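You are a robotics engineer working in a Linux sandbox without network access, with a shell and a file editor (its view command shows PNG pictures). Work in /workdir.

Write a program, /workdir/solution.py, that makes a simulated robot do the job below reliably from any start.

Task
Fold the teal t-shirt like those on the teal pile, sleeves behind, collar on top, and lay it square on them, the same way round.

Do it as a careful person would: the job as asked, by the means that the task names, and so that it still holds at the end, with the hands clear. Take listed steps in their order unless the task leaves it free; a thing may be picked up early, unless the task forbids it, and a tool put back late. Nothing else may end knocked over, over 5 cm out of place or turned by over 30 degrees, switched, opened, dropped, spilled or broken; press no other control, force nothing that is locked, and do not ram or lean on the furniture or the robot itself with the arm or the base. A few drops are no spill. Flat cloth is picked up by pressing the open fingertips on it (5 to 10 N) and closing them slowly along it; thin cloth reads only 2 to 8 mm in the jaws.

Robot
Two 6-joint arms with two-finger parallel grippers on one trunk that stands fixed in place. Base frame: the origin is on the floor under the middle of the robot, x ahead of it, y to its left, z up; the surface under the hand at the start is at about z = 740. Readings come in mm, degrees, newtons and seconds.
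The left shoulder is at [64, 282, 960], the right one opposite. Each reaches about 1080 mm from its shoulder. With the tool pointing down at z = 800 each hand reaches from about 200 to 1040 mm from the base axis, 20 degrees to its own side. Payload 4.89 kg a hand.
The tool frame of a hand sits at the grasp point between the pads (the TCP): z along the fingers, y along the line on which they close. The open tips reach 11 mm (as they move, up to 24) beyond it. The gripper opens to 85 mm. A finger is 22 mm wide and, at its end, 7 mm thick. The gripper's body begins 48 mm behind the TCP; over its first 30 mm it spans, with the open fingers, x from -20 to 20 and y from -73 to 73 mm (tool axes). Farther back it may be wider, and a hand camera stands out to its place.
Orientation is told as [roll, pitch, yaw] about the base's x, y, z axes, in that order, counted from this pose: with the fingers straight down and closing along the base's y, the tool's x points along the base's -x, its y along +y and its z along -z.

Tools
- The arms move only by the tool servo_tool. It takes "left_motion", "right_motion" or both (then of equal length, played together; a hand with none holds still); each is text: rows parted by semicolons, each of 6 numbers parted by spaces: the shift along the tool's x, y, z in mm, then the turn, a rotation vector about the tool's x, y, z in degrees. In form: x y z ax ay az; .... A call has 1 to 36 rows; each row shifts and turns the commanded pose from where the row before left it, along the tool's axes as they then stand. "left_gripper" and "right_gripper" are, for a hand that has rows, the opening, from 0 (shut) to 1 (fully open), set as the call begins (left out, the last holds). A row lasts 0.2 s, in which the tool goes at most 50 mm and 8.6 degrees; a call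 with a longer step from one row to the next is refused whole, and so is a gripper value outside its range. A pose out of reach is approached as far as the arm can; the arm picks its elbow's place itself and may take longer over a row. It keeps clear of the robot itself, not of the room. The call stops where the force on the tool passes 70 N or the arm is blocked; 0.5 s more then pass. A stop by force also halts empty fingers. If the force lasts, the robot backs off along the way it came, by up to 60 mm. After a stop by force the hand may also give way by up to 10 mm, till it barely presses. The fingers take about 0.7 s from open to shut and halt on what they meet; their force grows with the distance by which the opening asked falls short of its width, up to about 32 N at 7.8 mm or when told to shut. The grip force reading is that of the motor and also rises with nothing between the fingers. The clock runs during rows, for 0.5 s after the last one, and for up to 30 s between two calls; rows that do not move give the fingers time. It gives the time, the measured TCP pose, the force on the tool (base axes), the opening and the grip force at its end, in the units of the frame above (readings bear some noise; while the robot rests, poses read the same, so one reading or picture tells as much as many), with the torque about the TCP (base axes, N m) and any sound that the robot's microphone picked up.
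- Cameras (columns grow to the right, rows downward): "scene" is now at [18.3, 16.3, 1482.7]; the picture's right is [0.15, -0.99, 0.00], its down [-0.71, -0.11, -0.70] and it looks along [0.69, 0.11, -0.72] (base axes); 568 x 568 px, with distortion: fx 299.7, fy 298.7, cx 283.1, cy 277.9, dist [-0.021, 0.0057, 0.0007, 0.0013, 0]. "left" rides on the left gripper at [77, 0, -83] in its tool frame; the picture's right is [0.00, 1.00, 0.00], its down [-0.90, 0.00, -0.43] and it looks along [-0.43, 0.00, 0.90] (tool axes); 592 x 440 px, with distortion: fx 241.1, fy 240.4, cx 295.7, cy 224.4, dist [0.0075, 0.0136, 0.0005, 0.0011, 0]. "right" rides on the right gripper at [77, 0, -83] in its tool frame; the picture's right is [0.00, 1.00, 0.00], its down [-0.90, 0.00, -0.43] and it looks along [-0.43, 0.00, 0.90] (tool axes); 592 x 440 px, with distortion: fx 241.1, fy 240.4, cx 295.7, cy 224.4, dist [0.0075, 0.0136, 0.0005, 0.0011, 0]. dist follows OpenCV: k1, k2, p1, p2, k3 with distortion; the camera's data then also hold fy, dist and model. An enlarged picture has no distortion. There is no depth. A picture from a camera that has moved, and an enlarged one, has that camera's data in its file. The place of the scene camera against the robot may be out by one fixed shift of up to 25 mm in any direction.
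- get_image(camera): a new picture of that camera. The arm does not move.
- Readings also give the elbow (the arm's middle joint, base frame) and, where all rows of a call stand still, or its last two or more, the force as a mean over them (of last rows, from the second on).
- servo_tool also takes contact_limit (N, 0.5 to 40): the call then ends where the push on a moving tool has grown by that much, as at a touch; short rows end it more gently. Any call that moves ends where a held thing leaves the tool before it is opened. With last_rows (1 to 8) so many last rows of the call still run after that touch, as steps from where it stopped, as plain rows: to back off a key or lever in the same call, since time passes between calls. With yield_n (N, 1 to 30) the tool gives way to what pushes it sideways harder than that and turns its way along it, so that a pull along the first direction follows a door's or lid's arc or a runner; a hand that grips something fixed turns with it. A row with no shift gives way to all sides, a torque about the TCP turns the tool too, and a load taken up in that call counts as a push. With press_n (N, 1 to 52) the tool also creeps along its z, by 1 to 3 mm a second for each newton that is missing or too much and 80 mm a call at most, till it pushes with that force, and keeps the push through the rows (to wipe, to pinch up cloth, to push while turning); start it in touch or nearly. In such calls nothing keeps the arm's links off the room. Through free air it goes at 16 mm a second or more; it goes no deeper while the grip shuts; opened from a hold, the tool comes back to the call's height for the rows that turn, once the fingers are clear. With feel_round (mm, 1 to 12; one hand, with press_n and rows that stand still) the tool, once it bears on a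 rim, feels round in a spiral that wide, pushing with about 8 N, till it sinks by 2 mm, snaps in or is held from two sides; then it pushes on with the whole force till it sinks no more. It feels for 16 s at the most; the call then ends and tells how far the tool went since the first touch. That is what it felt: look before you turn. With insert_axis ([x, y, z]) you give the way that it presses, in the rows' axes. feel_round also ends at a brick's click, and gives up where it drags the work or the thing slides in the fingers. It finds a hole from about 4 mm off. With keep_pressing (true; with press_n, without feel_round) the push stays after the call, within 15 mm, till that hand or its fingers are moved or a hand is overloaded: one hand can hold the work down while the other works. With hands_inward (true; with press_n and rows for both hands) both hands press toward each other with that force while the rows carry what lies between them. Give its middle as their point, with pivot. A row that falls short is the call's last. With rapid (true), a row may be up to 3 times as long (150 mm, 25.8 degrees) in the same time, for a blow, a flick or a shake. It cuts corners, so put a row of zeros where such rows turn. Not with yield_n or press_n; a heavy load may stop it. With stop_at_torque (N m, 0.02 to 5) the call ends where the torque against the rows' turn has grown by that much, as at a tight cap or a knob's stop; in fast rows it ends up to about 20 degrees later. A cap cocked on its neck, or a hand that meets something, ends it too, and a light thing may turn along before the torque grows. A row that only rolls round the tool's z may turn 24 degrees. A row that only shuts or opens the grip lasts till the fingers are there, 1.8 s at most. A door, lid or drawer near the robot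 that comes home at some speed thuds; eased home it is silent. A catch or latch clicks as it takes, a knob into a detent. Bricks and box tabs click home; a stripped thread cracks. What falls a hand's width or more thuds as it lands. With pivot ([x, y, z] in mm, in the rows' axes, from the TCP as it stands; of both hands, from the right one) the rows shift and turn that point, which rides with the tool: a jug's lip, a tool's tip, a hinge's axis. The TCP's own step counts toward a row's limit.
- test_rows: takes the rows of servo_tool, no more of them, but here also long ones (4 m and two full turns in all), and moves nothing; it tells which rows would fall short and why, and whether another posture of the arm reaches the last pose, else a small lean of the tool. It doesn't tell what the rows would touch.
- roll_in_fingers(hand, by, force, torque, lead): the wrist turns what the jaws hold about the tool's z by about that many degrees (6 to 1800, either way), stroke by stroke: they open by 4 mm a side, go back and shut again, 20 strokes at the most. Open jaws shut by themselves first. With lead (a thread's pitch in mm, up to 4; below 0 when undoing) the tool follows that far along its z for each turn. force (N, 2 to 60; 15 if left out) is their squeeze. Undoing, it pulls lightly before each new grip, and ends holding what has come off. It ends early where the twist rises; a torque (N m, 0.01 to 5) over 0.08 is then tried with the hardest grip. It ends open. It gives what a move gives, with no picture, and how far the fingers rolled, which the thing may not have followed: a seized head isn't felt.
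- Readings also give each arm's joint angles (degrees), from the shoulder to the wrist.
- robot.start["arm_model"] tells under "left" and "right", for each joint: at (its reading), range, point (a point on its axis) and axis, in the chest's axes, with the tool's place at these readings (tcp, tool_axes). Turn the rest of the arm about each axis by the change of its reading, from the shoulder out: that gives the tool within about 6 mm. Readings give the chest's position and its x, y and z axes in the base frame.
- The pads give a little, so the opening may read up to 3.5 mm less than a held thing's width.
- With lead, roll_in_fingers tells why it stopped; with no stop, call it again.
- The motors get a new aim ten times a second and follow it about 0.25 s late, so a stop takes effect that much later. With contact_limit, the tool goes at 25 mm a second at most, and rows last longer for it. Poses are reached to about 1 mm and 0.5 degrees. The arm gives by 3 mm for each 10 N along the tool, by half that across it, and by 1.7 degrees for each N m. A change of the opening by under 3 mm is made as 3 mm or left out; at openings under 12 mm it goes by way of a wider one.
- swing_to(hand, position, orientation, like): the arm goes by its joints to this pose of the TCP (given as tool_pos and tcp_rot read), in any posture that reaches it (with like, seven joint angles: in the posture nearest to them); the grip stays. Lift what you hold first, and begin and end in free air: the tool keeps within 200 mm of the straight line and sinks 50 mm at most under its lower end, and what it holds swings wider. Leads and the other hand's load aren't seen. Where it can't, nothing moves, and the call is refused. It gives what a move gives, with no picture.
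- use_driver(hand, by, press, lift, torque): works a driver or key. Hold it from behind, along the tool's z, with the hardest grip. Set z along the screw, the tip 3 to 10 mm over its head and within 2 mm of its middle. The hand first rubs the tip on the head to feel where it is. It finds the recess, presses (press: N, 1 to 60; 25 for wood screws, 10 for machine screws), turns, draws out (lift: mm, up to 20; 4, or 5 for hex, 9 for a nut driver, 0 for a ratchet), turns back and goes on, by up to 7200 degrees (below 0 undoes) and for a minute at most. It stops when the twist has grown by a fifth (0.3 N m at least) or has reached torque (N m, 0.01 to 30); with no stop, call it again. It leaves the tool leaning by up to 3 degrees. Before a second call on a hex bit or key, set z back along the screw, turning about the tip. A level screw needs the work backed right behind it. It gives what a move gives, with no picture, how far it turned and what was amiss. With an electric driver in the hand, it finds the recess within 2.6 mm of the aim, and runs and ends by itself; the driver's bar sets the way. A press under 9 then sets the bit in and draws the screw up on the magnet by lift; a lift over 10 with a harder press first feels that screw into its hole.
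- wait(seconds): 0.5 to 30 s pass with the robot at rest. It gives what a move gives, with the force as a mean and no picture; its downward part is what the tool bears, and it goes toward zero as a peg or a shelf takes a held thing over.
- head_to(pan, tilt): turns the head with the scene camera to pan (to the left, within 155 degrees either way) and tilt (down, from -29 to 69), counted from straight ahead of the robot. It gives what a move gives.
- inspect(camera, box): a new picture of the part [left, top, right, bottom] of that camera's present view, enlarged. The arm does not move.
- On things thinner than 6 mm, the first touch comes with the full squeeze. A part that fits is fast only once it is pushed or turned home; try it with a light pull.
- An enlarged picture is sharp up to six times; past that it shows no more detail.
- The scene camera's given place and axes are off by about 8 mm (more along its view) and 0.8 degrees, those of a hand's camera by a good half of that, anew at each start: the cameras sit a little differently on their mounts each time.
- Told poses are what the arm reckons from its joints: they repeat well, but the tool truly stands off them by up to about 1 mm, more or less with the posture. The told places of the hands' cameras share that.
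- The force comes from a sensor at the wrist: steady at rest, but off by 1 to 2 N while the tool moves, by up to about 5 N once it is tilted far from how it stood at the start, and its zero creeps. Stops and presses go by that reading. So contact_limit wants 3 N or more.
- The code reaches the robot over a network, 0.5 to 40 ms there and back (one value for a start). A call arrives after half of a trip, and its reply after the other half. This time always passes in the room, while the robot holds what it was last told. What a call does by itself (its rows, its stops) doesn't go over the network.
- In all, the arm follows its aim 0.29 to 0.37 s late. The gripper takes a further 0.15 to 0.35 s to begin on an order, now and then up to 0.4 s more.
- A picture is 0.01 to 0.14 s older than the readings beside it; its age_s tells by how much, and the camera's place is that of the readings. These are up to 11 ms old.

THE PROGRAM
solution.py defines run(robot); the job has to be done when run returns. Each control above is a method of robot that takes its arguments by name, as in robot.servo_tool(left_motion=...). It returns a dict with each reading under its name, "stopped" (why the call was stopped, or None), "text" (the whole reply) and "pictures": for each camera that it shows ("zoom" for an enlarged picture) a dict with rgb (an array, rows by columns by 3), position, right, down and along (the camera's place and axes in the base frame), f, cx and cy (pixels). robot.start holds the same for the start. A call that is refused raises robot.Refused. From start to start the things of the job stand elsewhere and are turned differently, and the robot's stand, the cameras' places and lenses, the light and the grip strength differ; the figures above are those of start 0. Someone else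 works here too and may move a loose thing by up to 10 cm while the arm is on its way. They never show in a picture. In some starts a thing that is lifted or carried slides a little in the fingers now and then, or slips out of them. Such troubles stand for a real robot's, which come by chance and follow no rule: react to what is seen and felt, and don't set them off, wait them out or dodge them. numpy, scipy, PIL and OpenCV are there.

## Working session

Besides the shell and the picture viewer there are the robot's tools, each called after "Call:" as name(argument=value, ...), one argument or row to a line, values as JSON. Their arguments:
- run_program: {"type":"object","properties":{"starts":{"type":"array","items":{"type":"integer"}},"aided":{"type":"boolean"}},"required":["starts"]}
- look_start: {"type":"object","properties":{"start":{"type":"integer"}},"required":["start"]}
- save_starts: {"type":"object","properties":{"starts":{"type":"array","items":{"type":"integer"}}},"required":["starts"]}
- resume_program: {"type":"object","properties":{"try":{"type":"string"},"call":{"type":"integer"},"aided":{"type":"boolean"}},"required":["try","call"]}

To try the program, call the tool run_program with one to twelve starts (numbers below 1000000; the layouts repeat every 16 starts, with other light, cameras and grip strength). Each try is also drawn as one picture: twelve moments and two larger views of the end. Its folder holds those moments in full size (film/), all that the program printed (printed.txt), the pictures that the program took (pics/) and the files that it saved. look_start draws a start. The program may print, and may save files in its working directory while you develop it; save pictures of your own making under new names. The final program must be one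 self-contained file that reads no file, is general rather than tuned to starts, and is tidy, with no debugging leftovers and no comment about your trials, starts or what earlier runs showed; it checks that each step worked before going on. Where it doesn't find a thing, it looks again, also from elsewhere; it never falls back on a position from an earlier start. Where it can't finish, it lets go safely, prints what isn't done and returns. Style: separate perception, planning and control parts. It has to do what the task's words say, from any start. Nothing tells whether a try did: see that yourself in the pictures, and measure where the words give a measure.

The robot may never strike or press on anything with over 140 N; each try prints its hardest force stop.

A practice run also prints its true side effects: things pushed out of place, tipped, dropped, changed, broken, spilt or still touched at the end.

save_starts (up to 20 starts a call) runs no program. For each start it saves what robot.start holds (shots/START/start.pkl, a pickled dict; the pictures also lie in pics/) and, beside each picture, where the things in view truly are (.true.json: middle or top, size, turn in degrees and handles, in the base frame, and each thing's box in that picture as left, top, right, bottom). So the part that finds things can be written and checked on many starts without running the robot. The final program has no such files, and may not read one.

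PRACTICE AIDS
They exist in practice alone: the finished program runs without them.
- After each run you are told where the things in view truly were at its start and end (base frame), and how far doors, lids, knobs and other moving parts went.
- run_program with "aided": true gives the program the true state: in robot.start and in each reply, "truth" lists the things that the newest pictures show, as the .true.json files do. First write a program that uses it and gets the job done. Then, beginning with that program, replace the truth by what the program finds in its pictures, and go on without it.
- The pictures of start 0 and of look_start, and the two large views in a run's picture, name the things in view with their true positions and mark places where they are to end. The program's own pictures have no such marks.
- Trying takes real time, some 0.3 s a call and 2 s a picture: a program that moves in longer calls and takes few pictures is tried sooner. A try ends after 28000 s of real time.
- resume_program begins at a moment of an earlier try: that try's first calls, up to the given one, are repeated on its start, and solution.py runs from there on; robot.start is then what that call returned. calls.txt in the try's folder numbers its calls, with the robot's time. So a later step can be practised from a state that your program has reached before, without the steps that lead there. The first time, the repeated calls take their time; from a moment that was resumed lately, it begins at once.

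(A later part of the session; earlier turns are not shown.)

View /tmp/o.png

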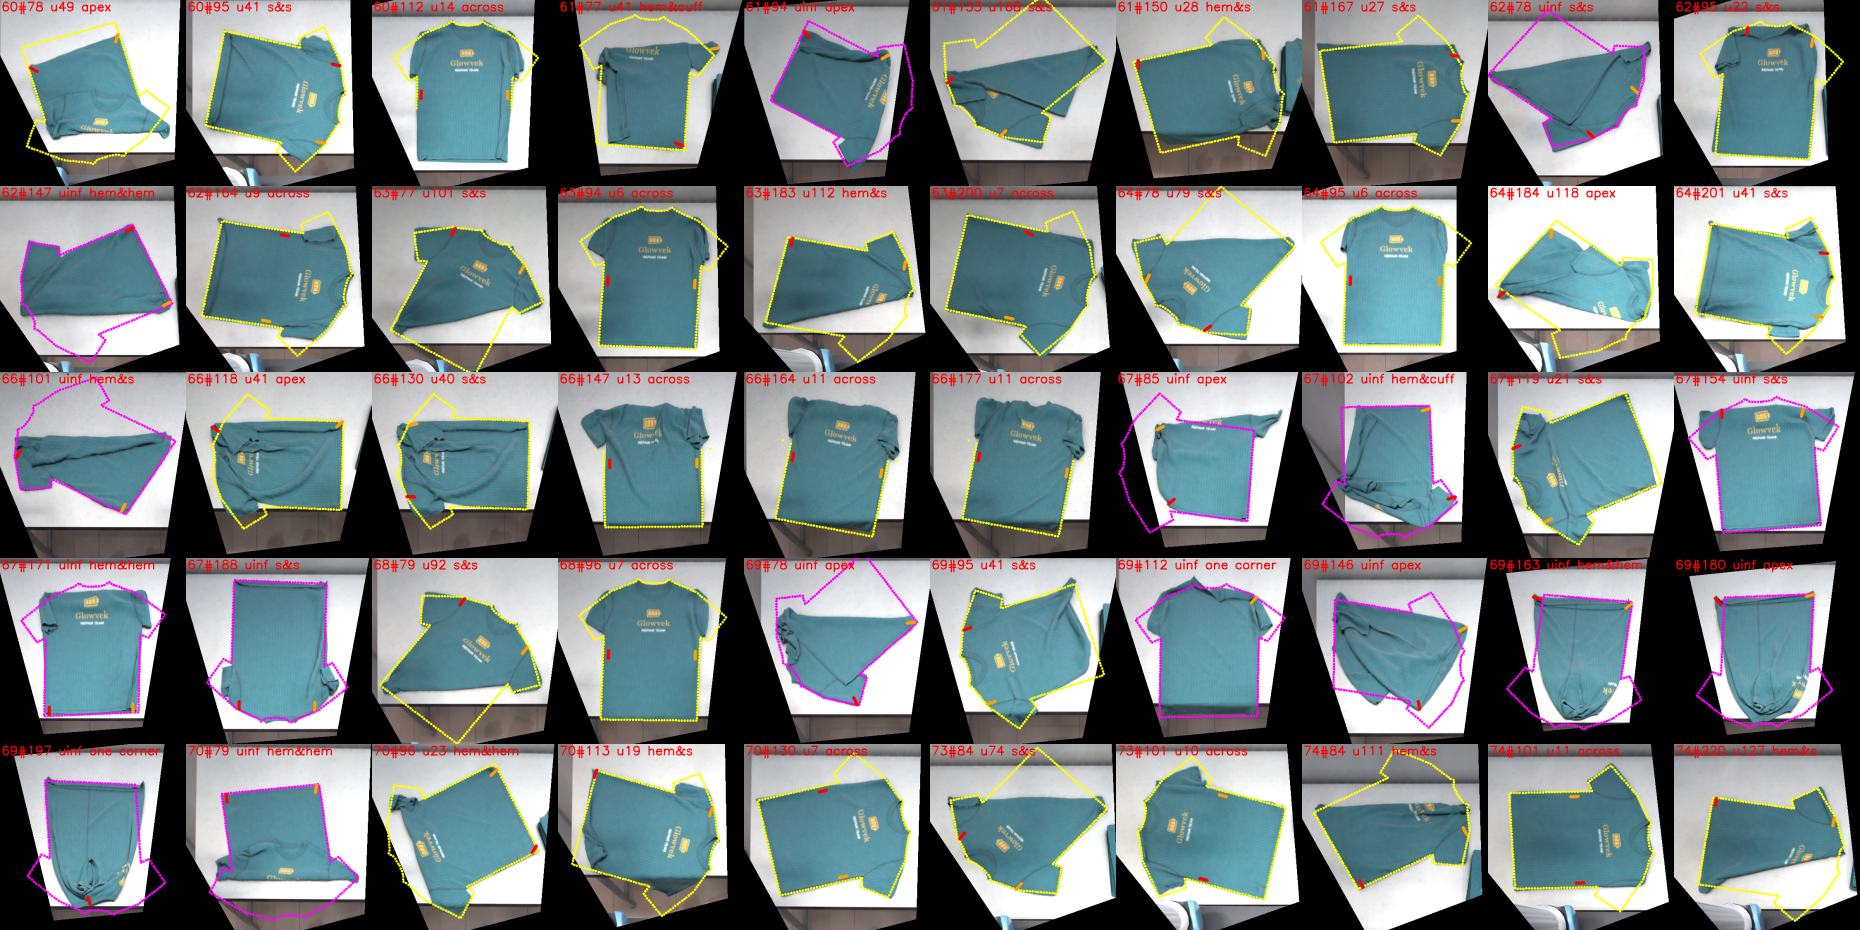

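```bash
cd /workdir; ls; wc -l src/*.py
```

```text
dev
pics
runs
shots
solution.py
src
src_strip_backup
start0
   25 src/a_head.py
  197 src/b_geometry.py
  270 src/c_perception.py
  228 src/d_shirt.py
  650 src/e_planning.py
  163 src/f_control.py
  392 src/g_job.py
 1925 total
```

```bash
cd /workdir; cat src/a_head.py src/b_geometry.py src/c_perception.py
```

```text
"""Spread a crumpled t-shirt, fold it like those on the pile and lay it on them.

The parts: geometry, perception (pictures to outlines and poses), planning (outlines to
grasps and paths), control (paths to robot calls) and the job that strings them together.
Lengths are in mm and angles in degrees, in the robot's base frame.
"""
import contextlib
import copy
import itertools
from dataclasses import dataclass, replace

import cv2
import numpy as np
from scipy import ndimage, optimize
from scipy.spatial.transform import Rotation

HANDS = ("left", "right")
SIDE = {"left": 1, "right": -1}
NOMINAL_TABLE_Z = 740.0


class Trouble(Exception):
    """A step went wrong in a way that a new look and a new try may mend."""


# ----------------------------------------------------------------------------------------
# Geometry
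# ----------------------------------------------------------------------------------------
# A pose is [x, y, z, yaw, lean_x, lean_y]: the fingers point down, are turned by yaw about
# the vertical and then leaned toward (lean_x, lean_y) by that vector's length.

FINGERS_DOWN = np.diag([-1.0, 1.0, -1.0])
FULL_OPENING, PINCH_OPENING, DEEP_OPENING = 85.0, 40.0, 60.0


def heading(angle):
    """The level unit vector at this angle from the x axis."""
    a = np.radians(angle)
    return np.stack([np.cos(a), np.sin(a)], -1)


def bearing(v):
    v = np.asarray(v)
    return np.degrees(np.arctan2(v[..., 1], v[..., 0]))


def wrap(angle, period=360.0):
    return (angle + period / 2) % period - period / 2


def norm(v):
    return np.linalg.norm(v, axis=-1)


def unit(v):
    return v / np.maximum(norm(v), 1e-9)[..., None]


def dot(a, b):
    return (a * b).sum(-1)


def joined(*parts):
    """Vectors made of these parts, one for each entry of the parts."""
    return np.stack(np.broadcast_arrays(*parts), -1).astype(float)


def turned(points, angle):
    c, s = heading(angle)
    return np.asarray(points, float) @ np.array([[c, s], [-s, c]])


def at_height(points, z):
    return joined(*np.moveaxis(np.asarray(points), -1, 0), z)


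def axes_of(poses):
    """The tool's axes, as the columns of a matrix."""
    flat = np.reshape(poses, (-1, 6))
    lean = Rotation.from_rotvec(joined(flat[:, 5], -flat[:, 4], 0), degrees=True)
    yaw = Rotation.from_rotvec(joined(0, 0, flat[:, 3]), degrees=True)
    return ((lean * yaw).as_matrix() @ FINGERS_DOWN).reshape(*np.shape(poses)[:-1], 3, 3)


def pose_of(position, axes, yaw_near):
    lean = unit(axes[:2, 2]) * np.degrees(np.arccos(np.clip(-axes[2, 2], -1, 1)))
    yaw = bearing(-(FINGERS_DOWN @ axes_of([0, 0, 0, 0, *lean]).T @ axes)[:2, 0])
    return np.array([*position, yaw_near + wrap(yaw - yaw_near), *lean])


def tip_reach(opening):
    """How far the fingertips stand beyond the TCP; they swing on 57 mm links."""
    sine = opening / 114.3 - 0.1
    return 11 + 57.15 * (np.sqrt(1 - sine ** 2) - 0.765)


def raised(poses, by):
    return poses + [0, 0, by, 0, 0, 0]


def tip_of(poses):
    return poses[..., :3] + tip_reach(0) * axes_of(poses)[..., 2]


def tip_pose(tip, yaw, lean, floor, opening=0.0):
    """The pose with the fingertips here, or as much higher as keeps them off the floor."""
    poses = joined(*np.moveaxis(tip, -1, 0), yaw, *np.moveaxis(lean, -1, 0))
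    axes = axes_of(poses)
    lowest = poses[..., 2] - 11 * np.abs(axes[..., 2, 0]) - (opening / 2 + 7) * np.abs(axes[..., 2, 1])
    poses[..., :3] -= tip_reach(opening) * axes[..., 2]
    poses[..., 2] += np.maximum(floor - lowest, 0.0)
    return poses


def evenly(polygon, spacing):
    """Points at even steps round a closed polygon."""
    ring = np.vstack([polygon, polygon[:1]])
    run = np.concatenate([[0], np.cumsum(np.linalg.norm(np.diff(ring, axis=0), axis=1))])
    return blend(np.arange(0, run[-1], spacing), run, ring)


def blend(at, knots, values):
    """Rows of values, given at the knots, interpolated along straight lines."""
    return np.stack([np.interp(at, knots, column) for column in np.transpose(values)], -1)


def hull_of(points):
    return cv2.convexHull(np.asarray(points, np.float32))[:, 0].astype(float)


class Arm:
    """Reach and bulk of one arm in its elbow-up posture. The right arm is worked out mirrored."""

    HAND_BALLS = np.array([[0, 0, -170], [0, 0, -100], [0, 35, -42], [0, -35, -42], [77, 0, -83]])
    RADII = np.float32([72] * 5 + [62, 55, 52, 52] + [50, 50] + [48, 55, 35, 35, 30])

    def __init__(self, hand, model, chest):
        self.mirror = np.array([1.0, SIDE[hand], 1.0])
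        point = (np.array(model["point"]) + chest) * self.mirror
        axis = np.array(model["axis"]) * self.mirror
        tcp = (np.array(model["tcp"]) + chest) * self.mirror
        out = axis[1] * np.sign(axis[1] @ (point[0] - point[1]))
        flange = point[5] + axis[5] * ((point[6] - point[5]) @ axis[5])
        self.root = np.array([*point[0, :2], point[1, 2]])
        self.base = (self.root * self.mirror)[:2]
        self.upper = norm(np.cross(point[3] - point[1], out))
        self.fore = norm(np.cross(point[4] - point[3], out))
        self.wrist = norm(flange - point[5])
        self.tool = norm(tcp - flange)
        self.inset = (self.root - flange) @ out
        self.limits = np.array(model["range"])[[1, 3, 4, 6]] + [4, -4]

    def azimuth(self, places):
        """The way the arm points when its hand is over these places."""
        d = np.asarray(places)[..., :2] - self.base
        return bearing(d) + self.mirror[1] * np.degrees(np.arcsin(self.inset / np.maximum(norm(d), self.inset)))

    def posture(self, poses):
        """How far inside its reach the arm is at these poses, and the centres of balls that cover it."""
        axes = axes_of(poses) * self.mirror[:, None]
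        x, z, tcp, up = axes[..., 0], axes[..., 2], poses[..., :3] * self.mirror, np.array([0, 0, 1.0])
        flange = tcp - self.tool * z
        pan = self.mirror[1] * self.azimuth(flange * self.mirror)
        ahead, out = at_height(heading(pan), 0), at_height(heading(pan + 90), 0)
        link = unit(np.cross(z, out))
        wrist = flange - self.wrist * link - self.root
        span = np.hypot(dot(wrist, ahead), wrist[..., 2])
        elbow = np.arccos(np.clip((span ** 2 - self.upper ** 2 - self.fore ** 2) / (2 * self.upper * self.fore), -1, 1))
        lift = (np.arctan2(dot(wrist, ahead), wrist[..., 2])
                - np.arctan2(self.fore * np.sin(elbow), self.upper + self.fore * np.cos(elbow)))
        bend = (np.degrees(lift + elbow - np.arctan2(dot(link, ahead), link[..., 2])) + 166) % 360 - 76
        roll = np.degrees(np.arctan2(dot(np.cross(link, x), z), -dot(link, x)))
        joints = joined(np.degrees(lift), np.degrees(elbow), bend, roll)
        margin = np.min([self.upper + self.fore - 8 - span, span - 160,
                         norm((flange - self.root)[..., :2]) - self.inset - 70,
                         500 * (0.88 - np.abs(dot(z, out))), 5 * (200 - np.abs(poses[..., 3] - self.mirror[1] * pan)),
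                         5 * np.minimum(joints - self.limits[:, 0], self.limits[:, 1] - joints).min(-1)], axis=0)
        upper = self.upper * (np.sin(lift)[..., None] * ahead + np.cos(lift)[..., None] * up)
        fore = wrist + self.inset * out - upper
        balls = [self.root + share * upper - self.inset * out for share in np.linspace(0, 1, 5)]
        balls += [self.root + upper + share * fore for share in np.linspace(0, 1, 4)]
        balls += [self.root + wrist, flange] + [tcp + axes @ ball for ball in self.HAND_BALLS]
        return margin, np.stack(balls, -2) * self.mirror

    def pose_at(self, tips, yaw, floor, extra_lean=0.0):
        """The poses that put the shut fingertips here, leaned outward as far as the reach calls for."""
        azimuth = self.azimuth(tips)
        ahead, rise = dot(tips[..., :2] - self.base, heading(azimuth)), tips[..., 2] - self.root[2]
        down = self.tool + tip_reach(0)
        hand, arm, distance = np.hypot(self.wrist, down), self.upper + self.fore - 45, np.hypot(ahead, rise)
        spread = np.arccos(np.clip((distance ** 2 + hand ** 2 - arm ** 2) / (2 * distance * hand), -1, 1))
        lean = np.degrees(np.arctan2(ahead, -rise) - np.arctan2(self.wrist, down) - np.maximum(spread, 0.3))
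        lean = np.clip(lean, 0, np.maximum(30 + 0.4 * (tips[..., 2] - floor), 30))
        return tip_pose(tips, np.clip(yaw, azimuth - 155, azimuth + 155), lean[..., None] * heading(azimuth) + extra_lean, floor)


@dataclass
class Rect:
    """A level rectangle; its length lies along its angle."""

    centre: np.ndarray
    angle: float
    length: float
    width: float

    def place(self, local):
        return self.centre + turned(local, self.angle)

    def local(self, points):
        return turned(np.asarray(points) - self.centre, -self.angle)

    def corners(self, grow=0.0):
        """Front left, front right, back right, back left."""
        a, b = self.length / 2 + grow, self.width / 2 + grow
        return self.place([[a, b], [a, -b], [-a, -b], [-a, b]])

    def depth(self, points):
        """How far inside these points are; below zero outside."""
        over = np.abs(self.local(points)) - [self.length / 2, self.width / 2]
        return -np.linalg.norm(np.maximum(over, 0), axis=-1) - np.minimum(over.max(-1), 0)


# ----------------------------------------------------------------------------------------
# Perception: cameras, colours, table and pile
# ----------------------------------------------------------------------------------------

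CELL = 2.0
NOMINAL_FOLDED = np.array([360.0, 278.0])


class Camera:
    """A picture with its geometry. A mending is [base shift, mount shift, mount turn]."""

    def __init__(self, picture, mending=None):
        self.picture = picture
        self.rgb = np.ascontiguousarray(picture["rgb"])
        self.axes = np.stack([picture["right"], picture["down"], picture["along"]], 1).astype(float)
        self.position = np.array(picture["position"], float)
        if mending is not None:
            self.position += mending[:3] + self.axes @ mending[3:6]
            self.axes = self.axes @ cv2.Rodrigues(np.radians(mending[6:]))[0]
        self.focal = np.array([picture["f"], picture.get("fy", picture["f"])], float)
        self.middle = np.array([picture["cx"], picture["cy"]], float)
        self.dist = np.array(picture["dist"], float) if picture.get("dist") is not None else np.zeros(5)

    def project(self, points):
        p = (np.asarray(points, float) - self.position) @ self.axes
        depth = np.maximum(p[..., 2], 1e-3)
        x, y = np.clip(p[..., 0] / depth, -2, 2), np.clip(p[..., 1] / depth, -2, 2)
        k1, k2, p1, p2, k3 = self.dist
        r2 = x * x + y * y
        gain = 1 + r2 * (k1 + r2 * (k2 + r2 * k3))
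        bent = np.stack([x * gain + 2 * p1 * x * y + p2 * (r2 + 2 * x * x),
                         y * gain + p1 * (r2 + 2 * y * y) + 2 * p2 * x * y], -1)
        return self.middle + self.focal * bent

    def sample(self, image, points):
        """The image's values at a grid of points in the room, and which of them are in view."""
        uv = self.project(points).astype(np.float32)
        height, width = image.shape[:2]
        seen = (uv[..., 0] > 1) & (uv[..., 0] < width - 2) & (uv[..., 1] > 1) & (uv[..., 1] < height - 2)
        return cv2.remap(image, uv[..., 0], uv[..., 1], cv2.INTER_LINEAR, borderMode=cv2.BORDER_REPLICATE), seen

    def cast(self, points, z):
        """Where the lines of sight through these points meet the level plane at z."""
        d = np.asarray(points, float) - self.position
        return (self.position + d * ((z - self.position[2]) / d[..., 2:]))[..., :2]

    def box_round(self, points, border):
        uv = self.project(points)
        size = np.array(self.rgb.shape[1::-1])
        low, high = np.clip(uv.min(0) - border, 0, size - 24), np.clip(uv.max(0) + border, 24, size)
        return [int(v) for v in (*low, *high)]


def white_of(rgb):
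    """The colour of the light, from the bright and nearly grey parts of a picture."""
    c = rgb[::3, ::3].reshape(-1, 3).astype(np.float32)
    grey = c[(np.ptp(c, axis=1) < 0.16 * c.max(1)) & (c.max(1) < 253)]
    if len(grey) < 50:
        return np.ones(3, np.float32)
    white = np.median(grey[grey[:, 1] >= np.percentile(grey[:, 1], 70)], 0)
    return white / white[1]


def balanced(rgb):
    return cv2.GaussianBlur(rgb.astype(np.float32), (0, 0), 0.8) / white_of(rgb) + 3


def is_teal(colour):
    r, g, b = np.moveaxis(colour, -1, 0)
    return (g - r > 0.115 * (g + r)) & (b - g < 0.5 * (g - r)) & (b > r) & (g > 20)


def is_orange(colour):
    r, g, b = np.moveaxis(colour, -1, 0)
    return (r - b > 0.22 * (r + b)) & (g > b * 1.25) & (r > 45)


def disc(radius):
    n = 2 * int(round(radius / CELL)) + 1
    return cv2.getStructuringElement(cv2.MORPH_ELLIPSE, (n, n))


def opened(mask, radius):
    return cv2.morphologyEx(mask.astype(np.uint8), cv2.MORPH_OPEN, disc(radius)) > 0


def grown(mask, radius):
    return cv2.dilate(mask.astype(np.uint8), disc(radius)) > 0


def blobs(mask, least_area):
    """The connected parts of a mask, largest first."""
    _, label, stats, _ = cv2.connectedComponentsWithStats(mask.astype(np.uint8))
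    area = stats[1:, cv2.CC_STAT_AREA] * CELL ** 2
    return [label == i + 1 for i in np.argsort(-area) if area[i] >= least_area]


class PlaneView:
    """A picture resampled on a grid in a plane; masks are indexed [first axis, second axis]."""

    def __init__(self, camera, low, high, to_room):
        self.camera = camera
        self.low = np.array(low, float)
        spans = [np.arange(a, b, CELL) for a, b in zip(low, high)]
        self.grid = np.stack(np.meshgrid(*spans, indexing="ij"), -1)
        self.colour, self.seen = camera.sample(balanced(camera.rgb), to_room(self.grid))
        self.teal = is_teal(self.colour) & self.seen
        self.orange = is_orange(self.colour) & self.seen

    @classmethod
    def level(cls, camera, low, high, z):
        return cls(camera, low, high, lambda grid: at_height(grid, z))

    def cloth(self):
        """Teal cloth together with the print on it."""
        teal = opened(self.teal, 3)
        both = (teal | (self.orange & grown(teal, 14))).astype(np.uint8)
        both = cv2.morphologyEx(both, cv2.MORPH_CLOSE, disc(4)) > 0
        holes = ndimage.binary_fill_holes(both) & ~both
        return both | (holes & ~grown(opened(holes, 22), 22))

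    def inside(self, polygon):
        mask = np.zeros(self.seen.shape, np.uint8)
        cells = np.round((np.asarray(polygon) - self.low) / CELL * 8).astype(np.int32)
        return cv2.fillPoly(mask, [cells[:, ::-1].copy()], 1, shift=3) > 0

    def outline(self, mask):
        found, _ = cv2.findContours(mask.astype(np.uint8), cv2.RETR_EXTERNAL, cv2.CHAIN_APPROX_NONE)
        return self.low + CELL * max(found, key=len)[:, 0, ::-1]

    def value_at(self, image, points):
        cells = np.moveaxis((np.asarray(points) - self.low) / CELL, -1, 0)
        return ndimage.map_coordinates(image, cells, order=1, mode="nearest")

    def logo(self, mask):
        """The middle of the largest orange spot on this cloth, or None."""
        r, _, b = np.moveaxis(self.colour, -1, 0)
        warmth = (r - b) / (r + b)
        warmth = np.maximum(warmth - np.median(warmth[mask]), 0) * ~grown(~mask, 6)
        warmth = cv2.GaussianBlur(warmth.astype(np.float32), (0, 0), 9 / CELL)
        if warmth.max() < 0.25:
            return None
        peak = self.grid[np.unravel_index(warmth.argmax(), warmth.shape)]
        return self.grid[(warmth > 0.65 * warmth.max()) & (norm(self.grid - peak) < 45)].mean(0)

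    def way_to_collar(self, mask, logo):
        """The angle that points from the lettering to the logo above it."""
        red = self.colour[..., 0] / self.colour[..., 1]
        distance = norm(self.grid - logo)
        near = ~grown(~mask, 12) & (distance > 42) & (distance < 112)
        ink = np.maximum(red[near] - np.median(red[mask]) - 0.08, 0) + 1e-9
        return bearing(logo - np.average(self.grid[near], 0, ink))


def find_table(view, seed):
    """The table top's bounds (low, high), searched outward from a point on it."""
    shade = cv2.GaussianBlur(np.log(view.colour[..., 1]), (0, 0), 1.5)
    usable = ~grown(~view.seen, 8) & ~grown(view.cloth(), 25)
    seed = np.round((seed - view.low) / CELL).astype(int)
    bounds = [[max(s - 110, 0), s + 110] for s in seed]
    for axis in (0, 1, 0):
        step = np.abs(np.roll(shade, 4, axis) - np.roll(shade, -4, axis)) > 0.09
        low, high = bounds[1 - axis]
        band = slice(low + 15, high - 15)
        edge, valid = [m[:, band] if axis == 0 else m[band].T for m in (step & usable, usable)]
        stop = (edge.sum(1) > 0.5 * valid.sum(1)) & (valid.sum(1) > 25)
        sight = (view.seen[:, band] if axis == 0 else view.seen[band].T).mean(1)
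        stop |= sight < 0.15
        stop[[0, -1]] = True
        lines = np.flatnonzero(stop)
        bounds[axis] = [lines[lines < seed[axis]].max() - 3, lines[lines > seed[axis]].min() + 3]
    low, high = view.low + CELL * np.array(bounds).T
    return low, high


def box_shadow(camera, rect, bottom, top, z, grow=0.0):
    """The outline that a box hides on the level plane at z."""
    corners = rect.corners(grow)
    cast = camera.cast(np.vstack([at_height(corners, bottom), at_height(corners, top)]), z)
    return hull_of(cast)


def pile_shadow(camera, pile, bottom, top, z):
    """The outline that the pile hides on the level plane at z. Its rounded edges and its shoulders fall away."""
    a, b = pile.length / 2, pile.width / 2 - 2
    rim = np.array([[2 - a, b, top - 4], [a - 40, b, top - 4], [a - 12, 0.54 * b, top - 14]])
    rim = np.vstack([rim, rim * [1, -1, 1]])
    places = pile.place(rim[:, :2])
    return hull_of(camera.cast(np.vstack([at_height(places, bottom), np.c_[places, rim[:, 2]]]), z))


def fit_pile(view, outline, guess, bottom, top):
    """The pile whose shadow best follows this outline, and the share of its edge that does."""
    def gaps(p):
        hull = pile_shadow(view.camera, Rect(p[:2], *p[2:]), bottom, top, top)
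        along = np.roll(hull, -1, 0) - hull
        normal = along[:, ::-1] * [1, -1] / np.linalg.norm(along, axis=1, keepdims=True)
        edge = (outline @ normal.T - (hull * normal).sum(1)).max(1)
        return np.append(edge, np.tile(0.1 * (p[3:] - [guess.length, guess.width]), 10))

    def slopes(p):
        return np.stack([(gaps(p + d) - gaps(p - d)) / 0.4 for d in 0.2 * np.eye(5)], 1)

    p = np.array([*guess.centre, guess.angle, guess.length, guess.width])
    for scale in (10.0, 3.0):
        p = optimize.least_squares(gaps, p, slopes, loss="cauchy", f_scale=scale, max_nfev=15).x
    rim = evenly(pile_shadow(view.camera, Rect(p[:2], *p[2:]), bottom, top, top), 10)
    return Rect(p[:2], wrap(p[2]), *(p[3:] + NOMINAL_FOLDED) / 2), np.mean(norm(rim[:, None] - outline).min(1) < 10)


def find_pile(view, place, bottom, top):
    """The folded shirt near a place in a view of the plane at its top: its rectangle and its fit, or None.

    The rectangle's angle points to the collar.
    """
    for mask in blobs(view.cloth(), 40000):
        near = mask & (norm(view.grid - place) < 200)
        logo = view.logo(near) if near.sum() > 5000 else None
        if logo is not None:
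            angle = view.way_to_collar(mask, logo)
            guess = Rect(logo - 6 * heading(angle), angle, *NOMINAL_FOLDED)
            outline = view.outline(mask)[::3]
            outline = outline[guess.depth(outline) > -90]
            if len(outline) > 30:
                return fit_pile(view, outline, guess, bottom, top)
    return None


def likely_piles(view):
    """Places worth a closer look: the middle of each piece of cloth, and the prints on it."""
    places = []
    for mask in blobs(view.cloth(), 40000):
        spots = blobs(grown(view.orange & mask, 30), 2500)
        for part in [*spots[:2], mask]:
            place = view.grid[part].mean(0)
            places += [place] if all(norm(place - other) > 90 for other in places) else []
    return places


def find_fingertip(camera, pose):
    """The end of the nearer shut finger as (point in the room, pixel where it shows), or None."""
    across, closing, along = axes_of(pose).T
    point = tip_of(pose)
    point += 7 * closing * np.sign(closing @ (camera.position - point))
    span = np.arange(-75, 75, 0.5)
    grid = point + span[:, None, None] * along + span[None, :, None] * across
    light, _ = camera.sample(balanced(camera.rgb)[..., 1], grid)
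    light = np.maximum(light / np.percentile(light, 70), 0.36)
    sideways = ndimage.gaussian_filter(light, (6, 2), order=(0, 1))
    endways = ndimage.gaussian_filter(light, (2, 7), order=(1, 0))
    edges = np.stack([-np.roll(sideways, (16, 22), (0, 1)), np.roll(sideways, (16, -22), (0, 1)), endways])
    score = (edges.min(0) + 0.2 * edges.sum(0))[30:-30, 30:-30]
    cell = np.add(np.unravel_index(np.argmax(score), score.shape), 30)
    return (point, camera.project(grid[tuple(cell)])) if edges[:, cell[0], cell[1]].min() > 0.012 else None


def fit_mending(sightings):
    """The scene camera's mending from (picture, point in the room, pixel) triples."""
    spread = np.array([14.0] * 3 + [7.0] * 3 + [0.7] * 3)

    def misses(mending):
        out = [mending / spread]
        for picture, point, pixel in sightings:
            camera = Camera(picture, mending)
            out.append((camera.project(point) - pixel) * np.linalg.norm(point - camera.position) / camera.focal)
        return np.concatenate(out)

    return optimize.least_squares(misses, np.zeros(9), loss="soft_l1", f_scale=2.0).x
```

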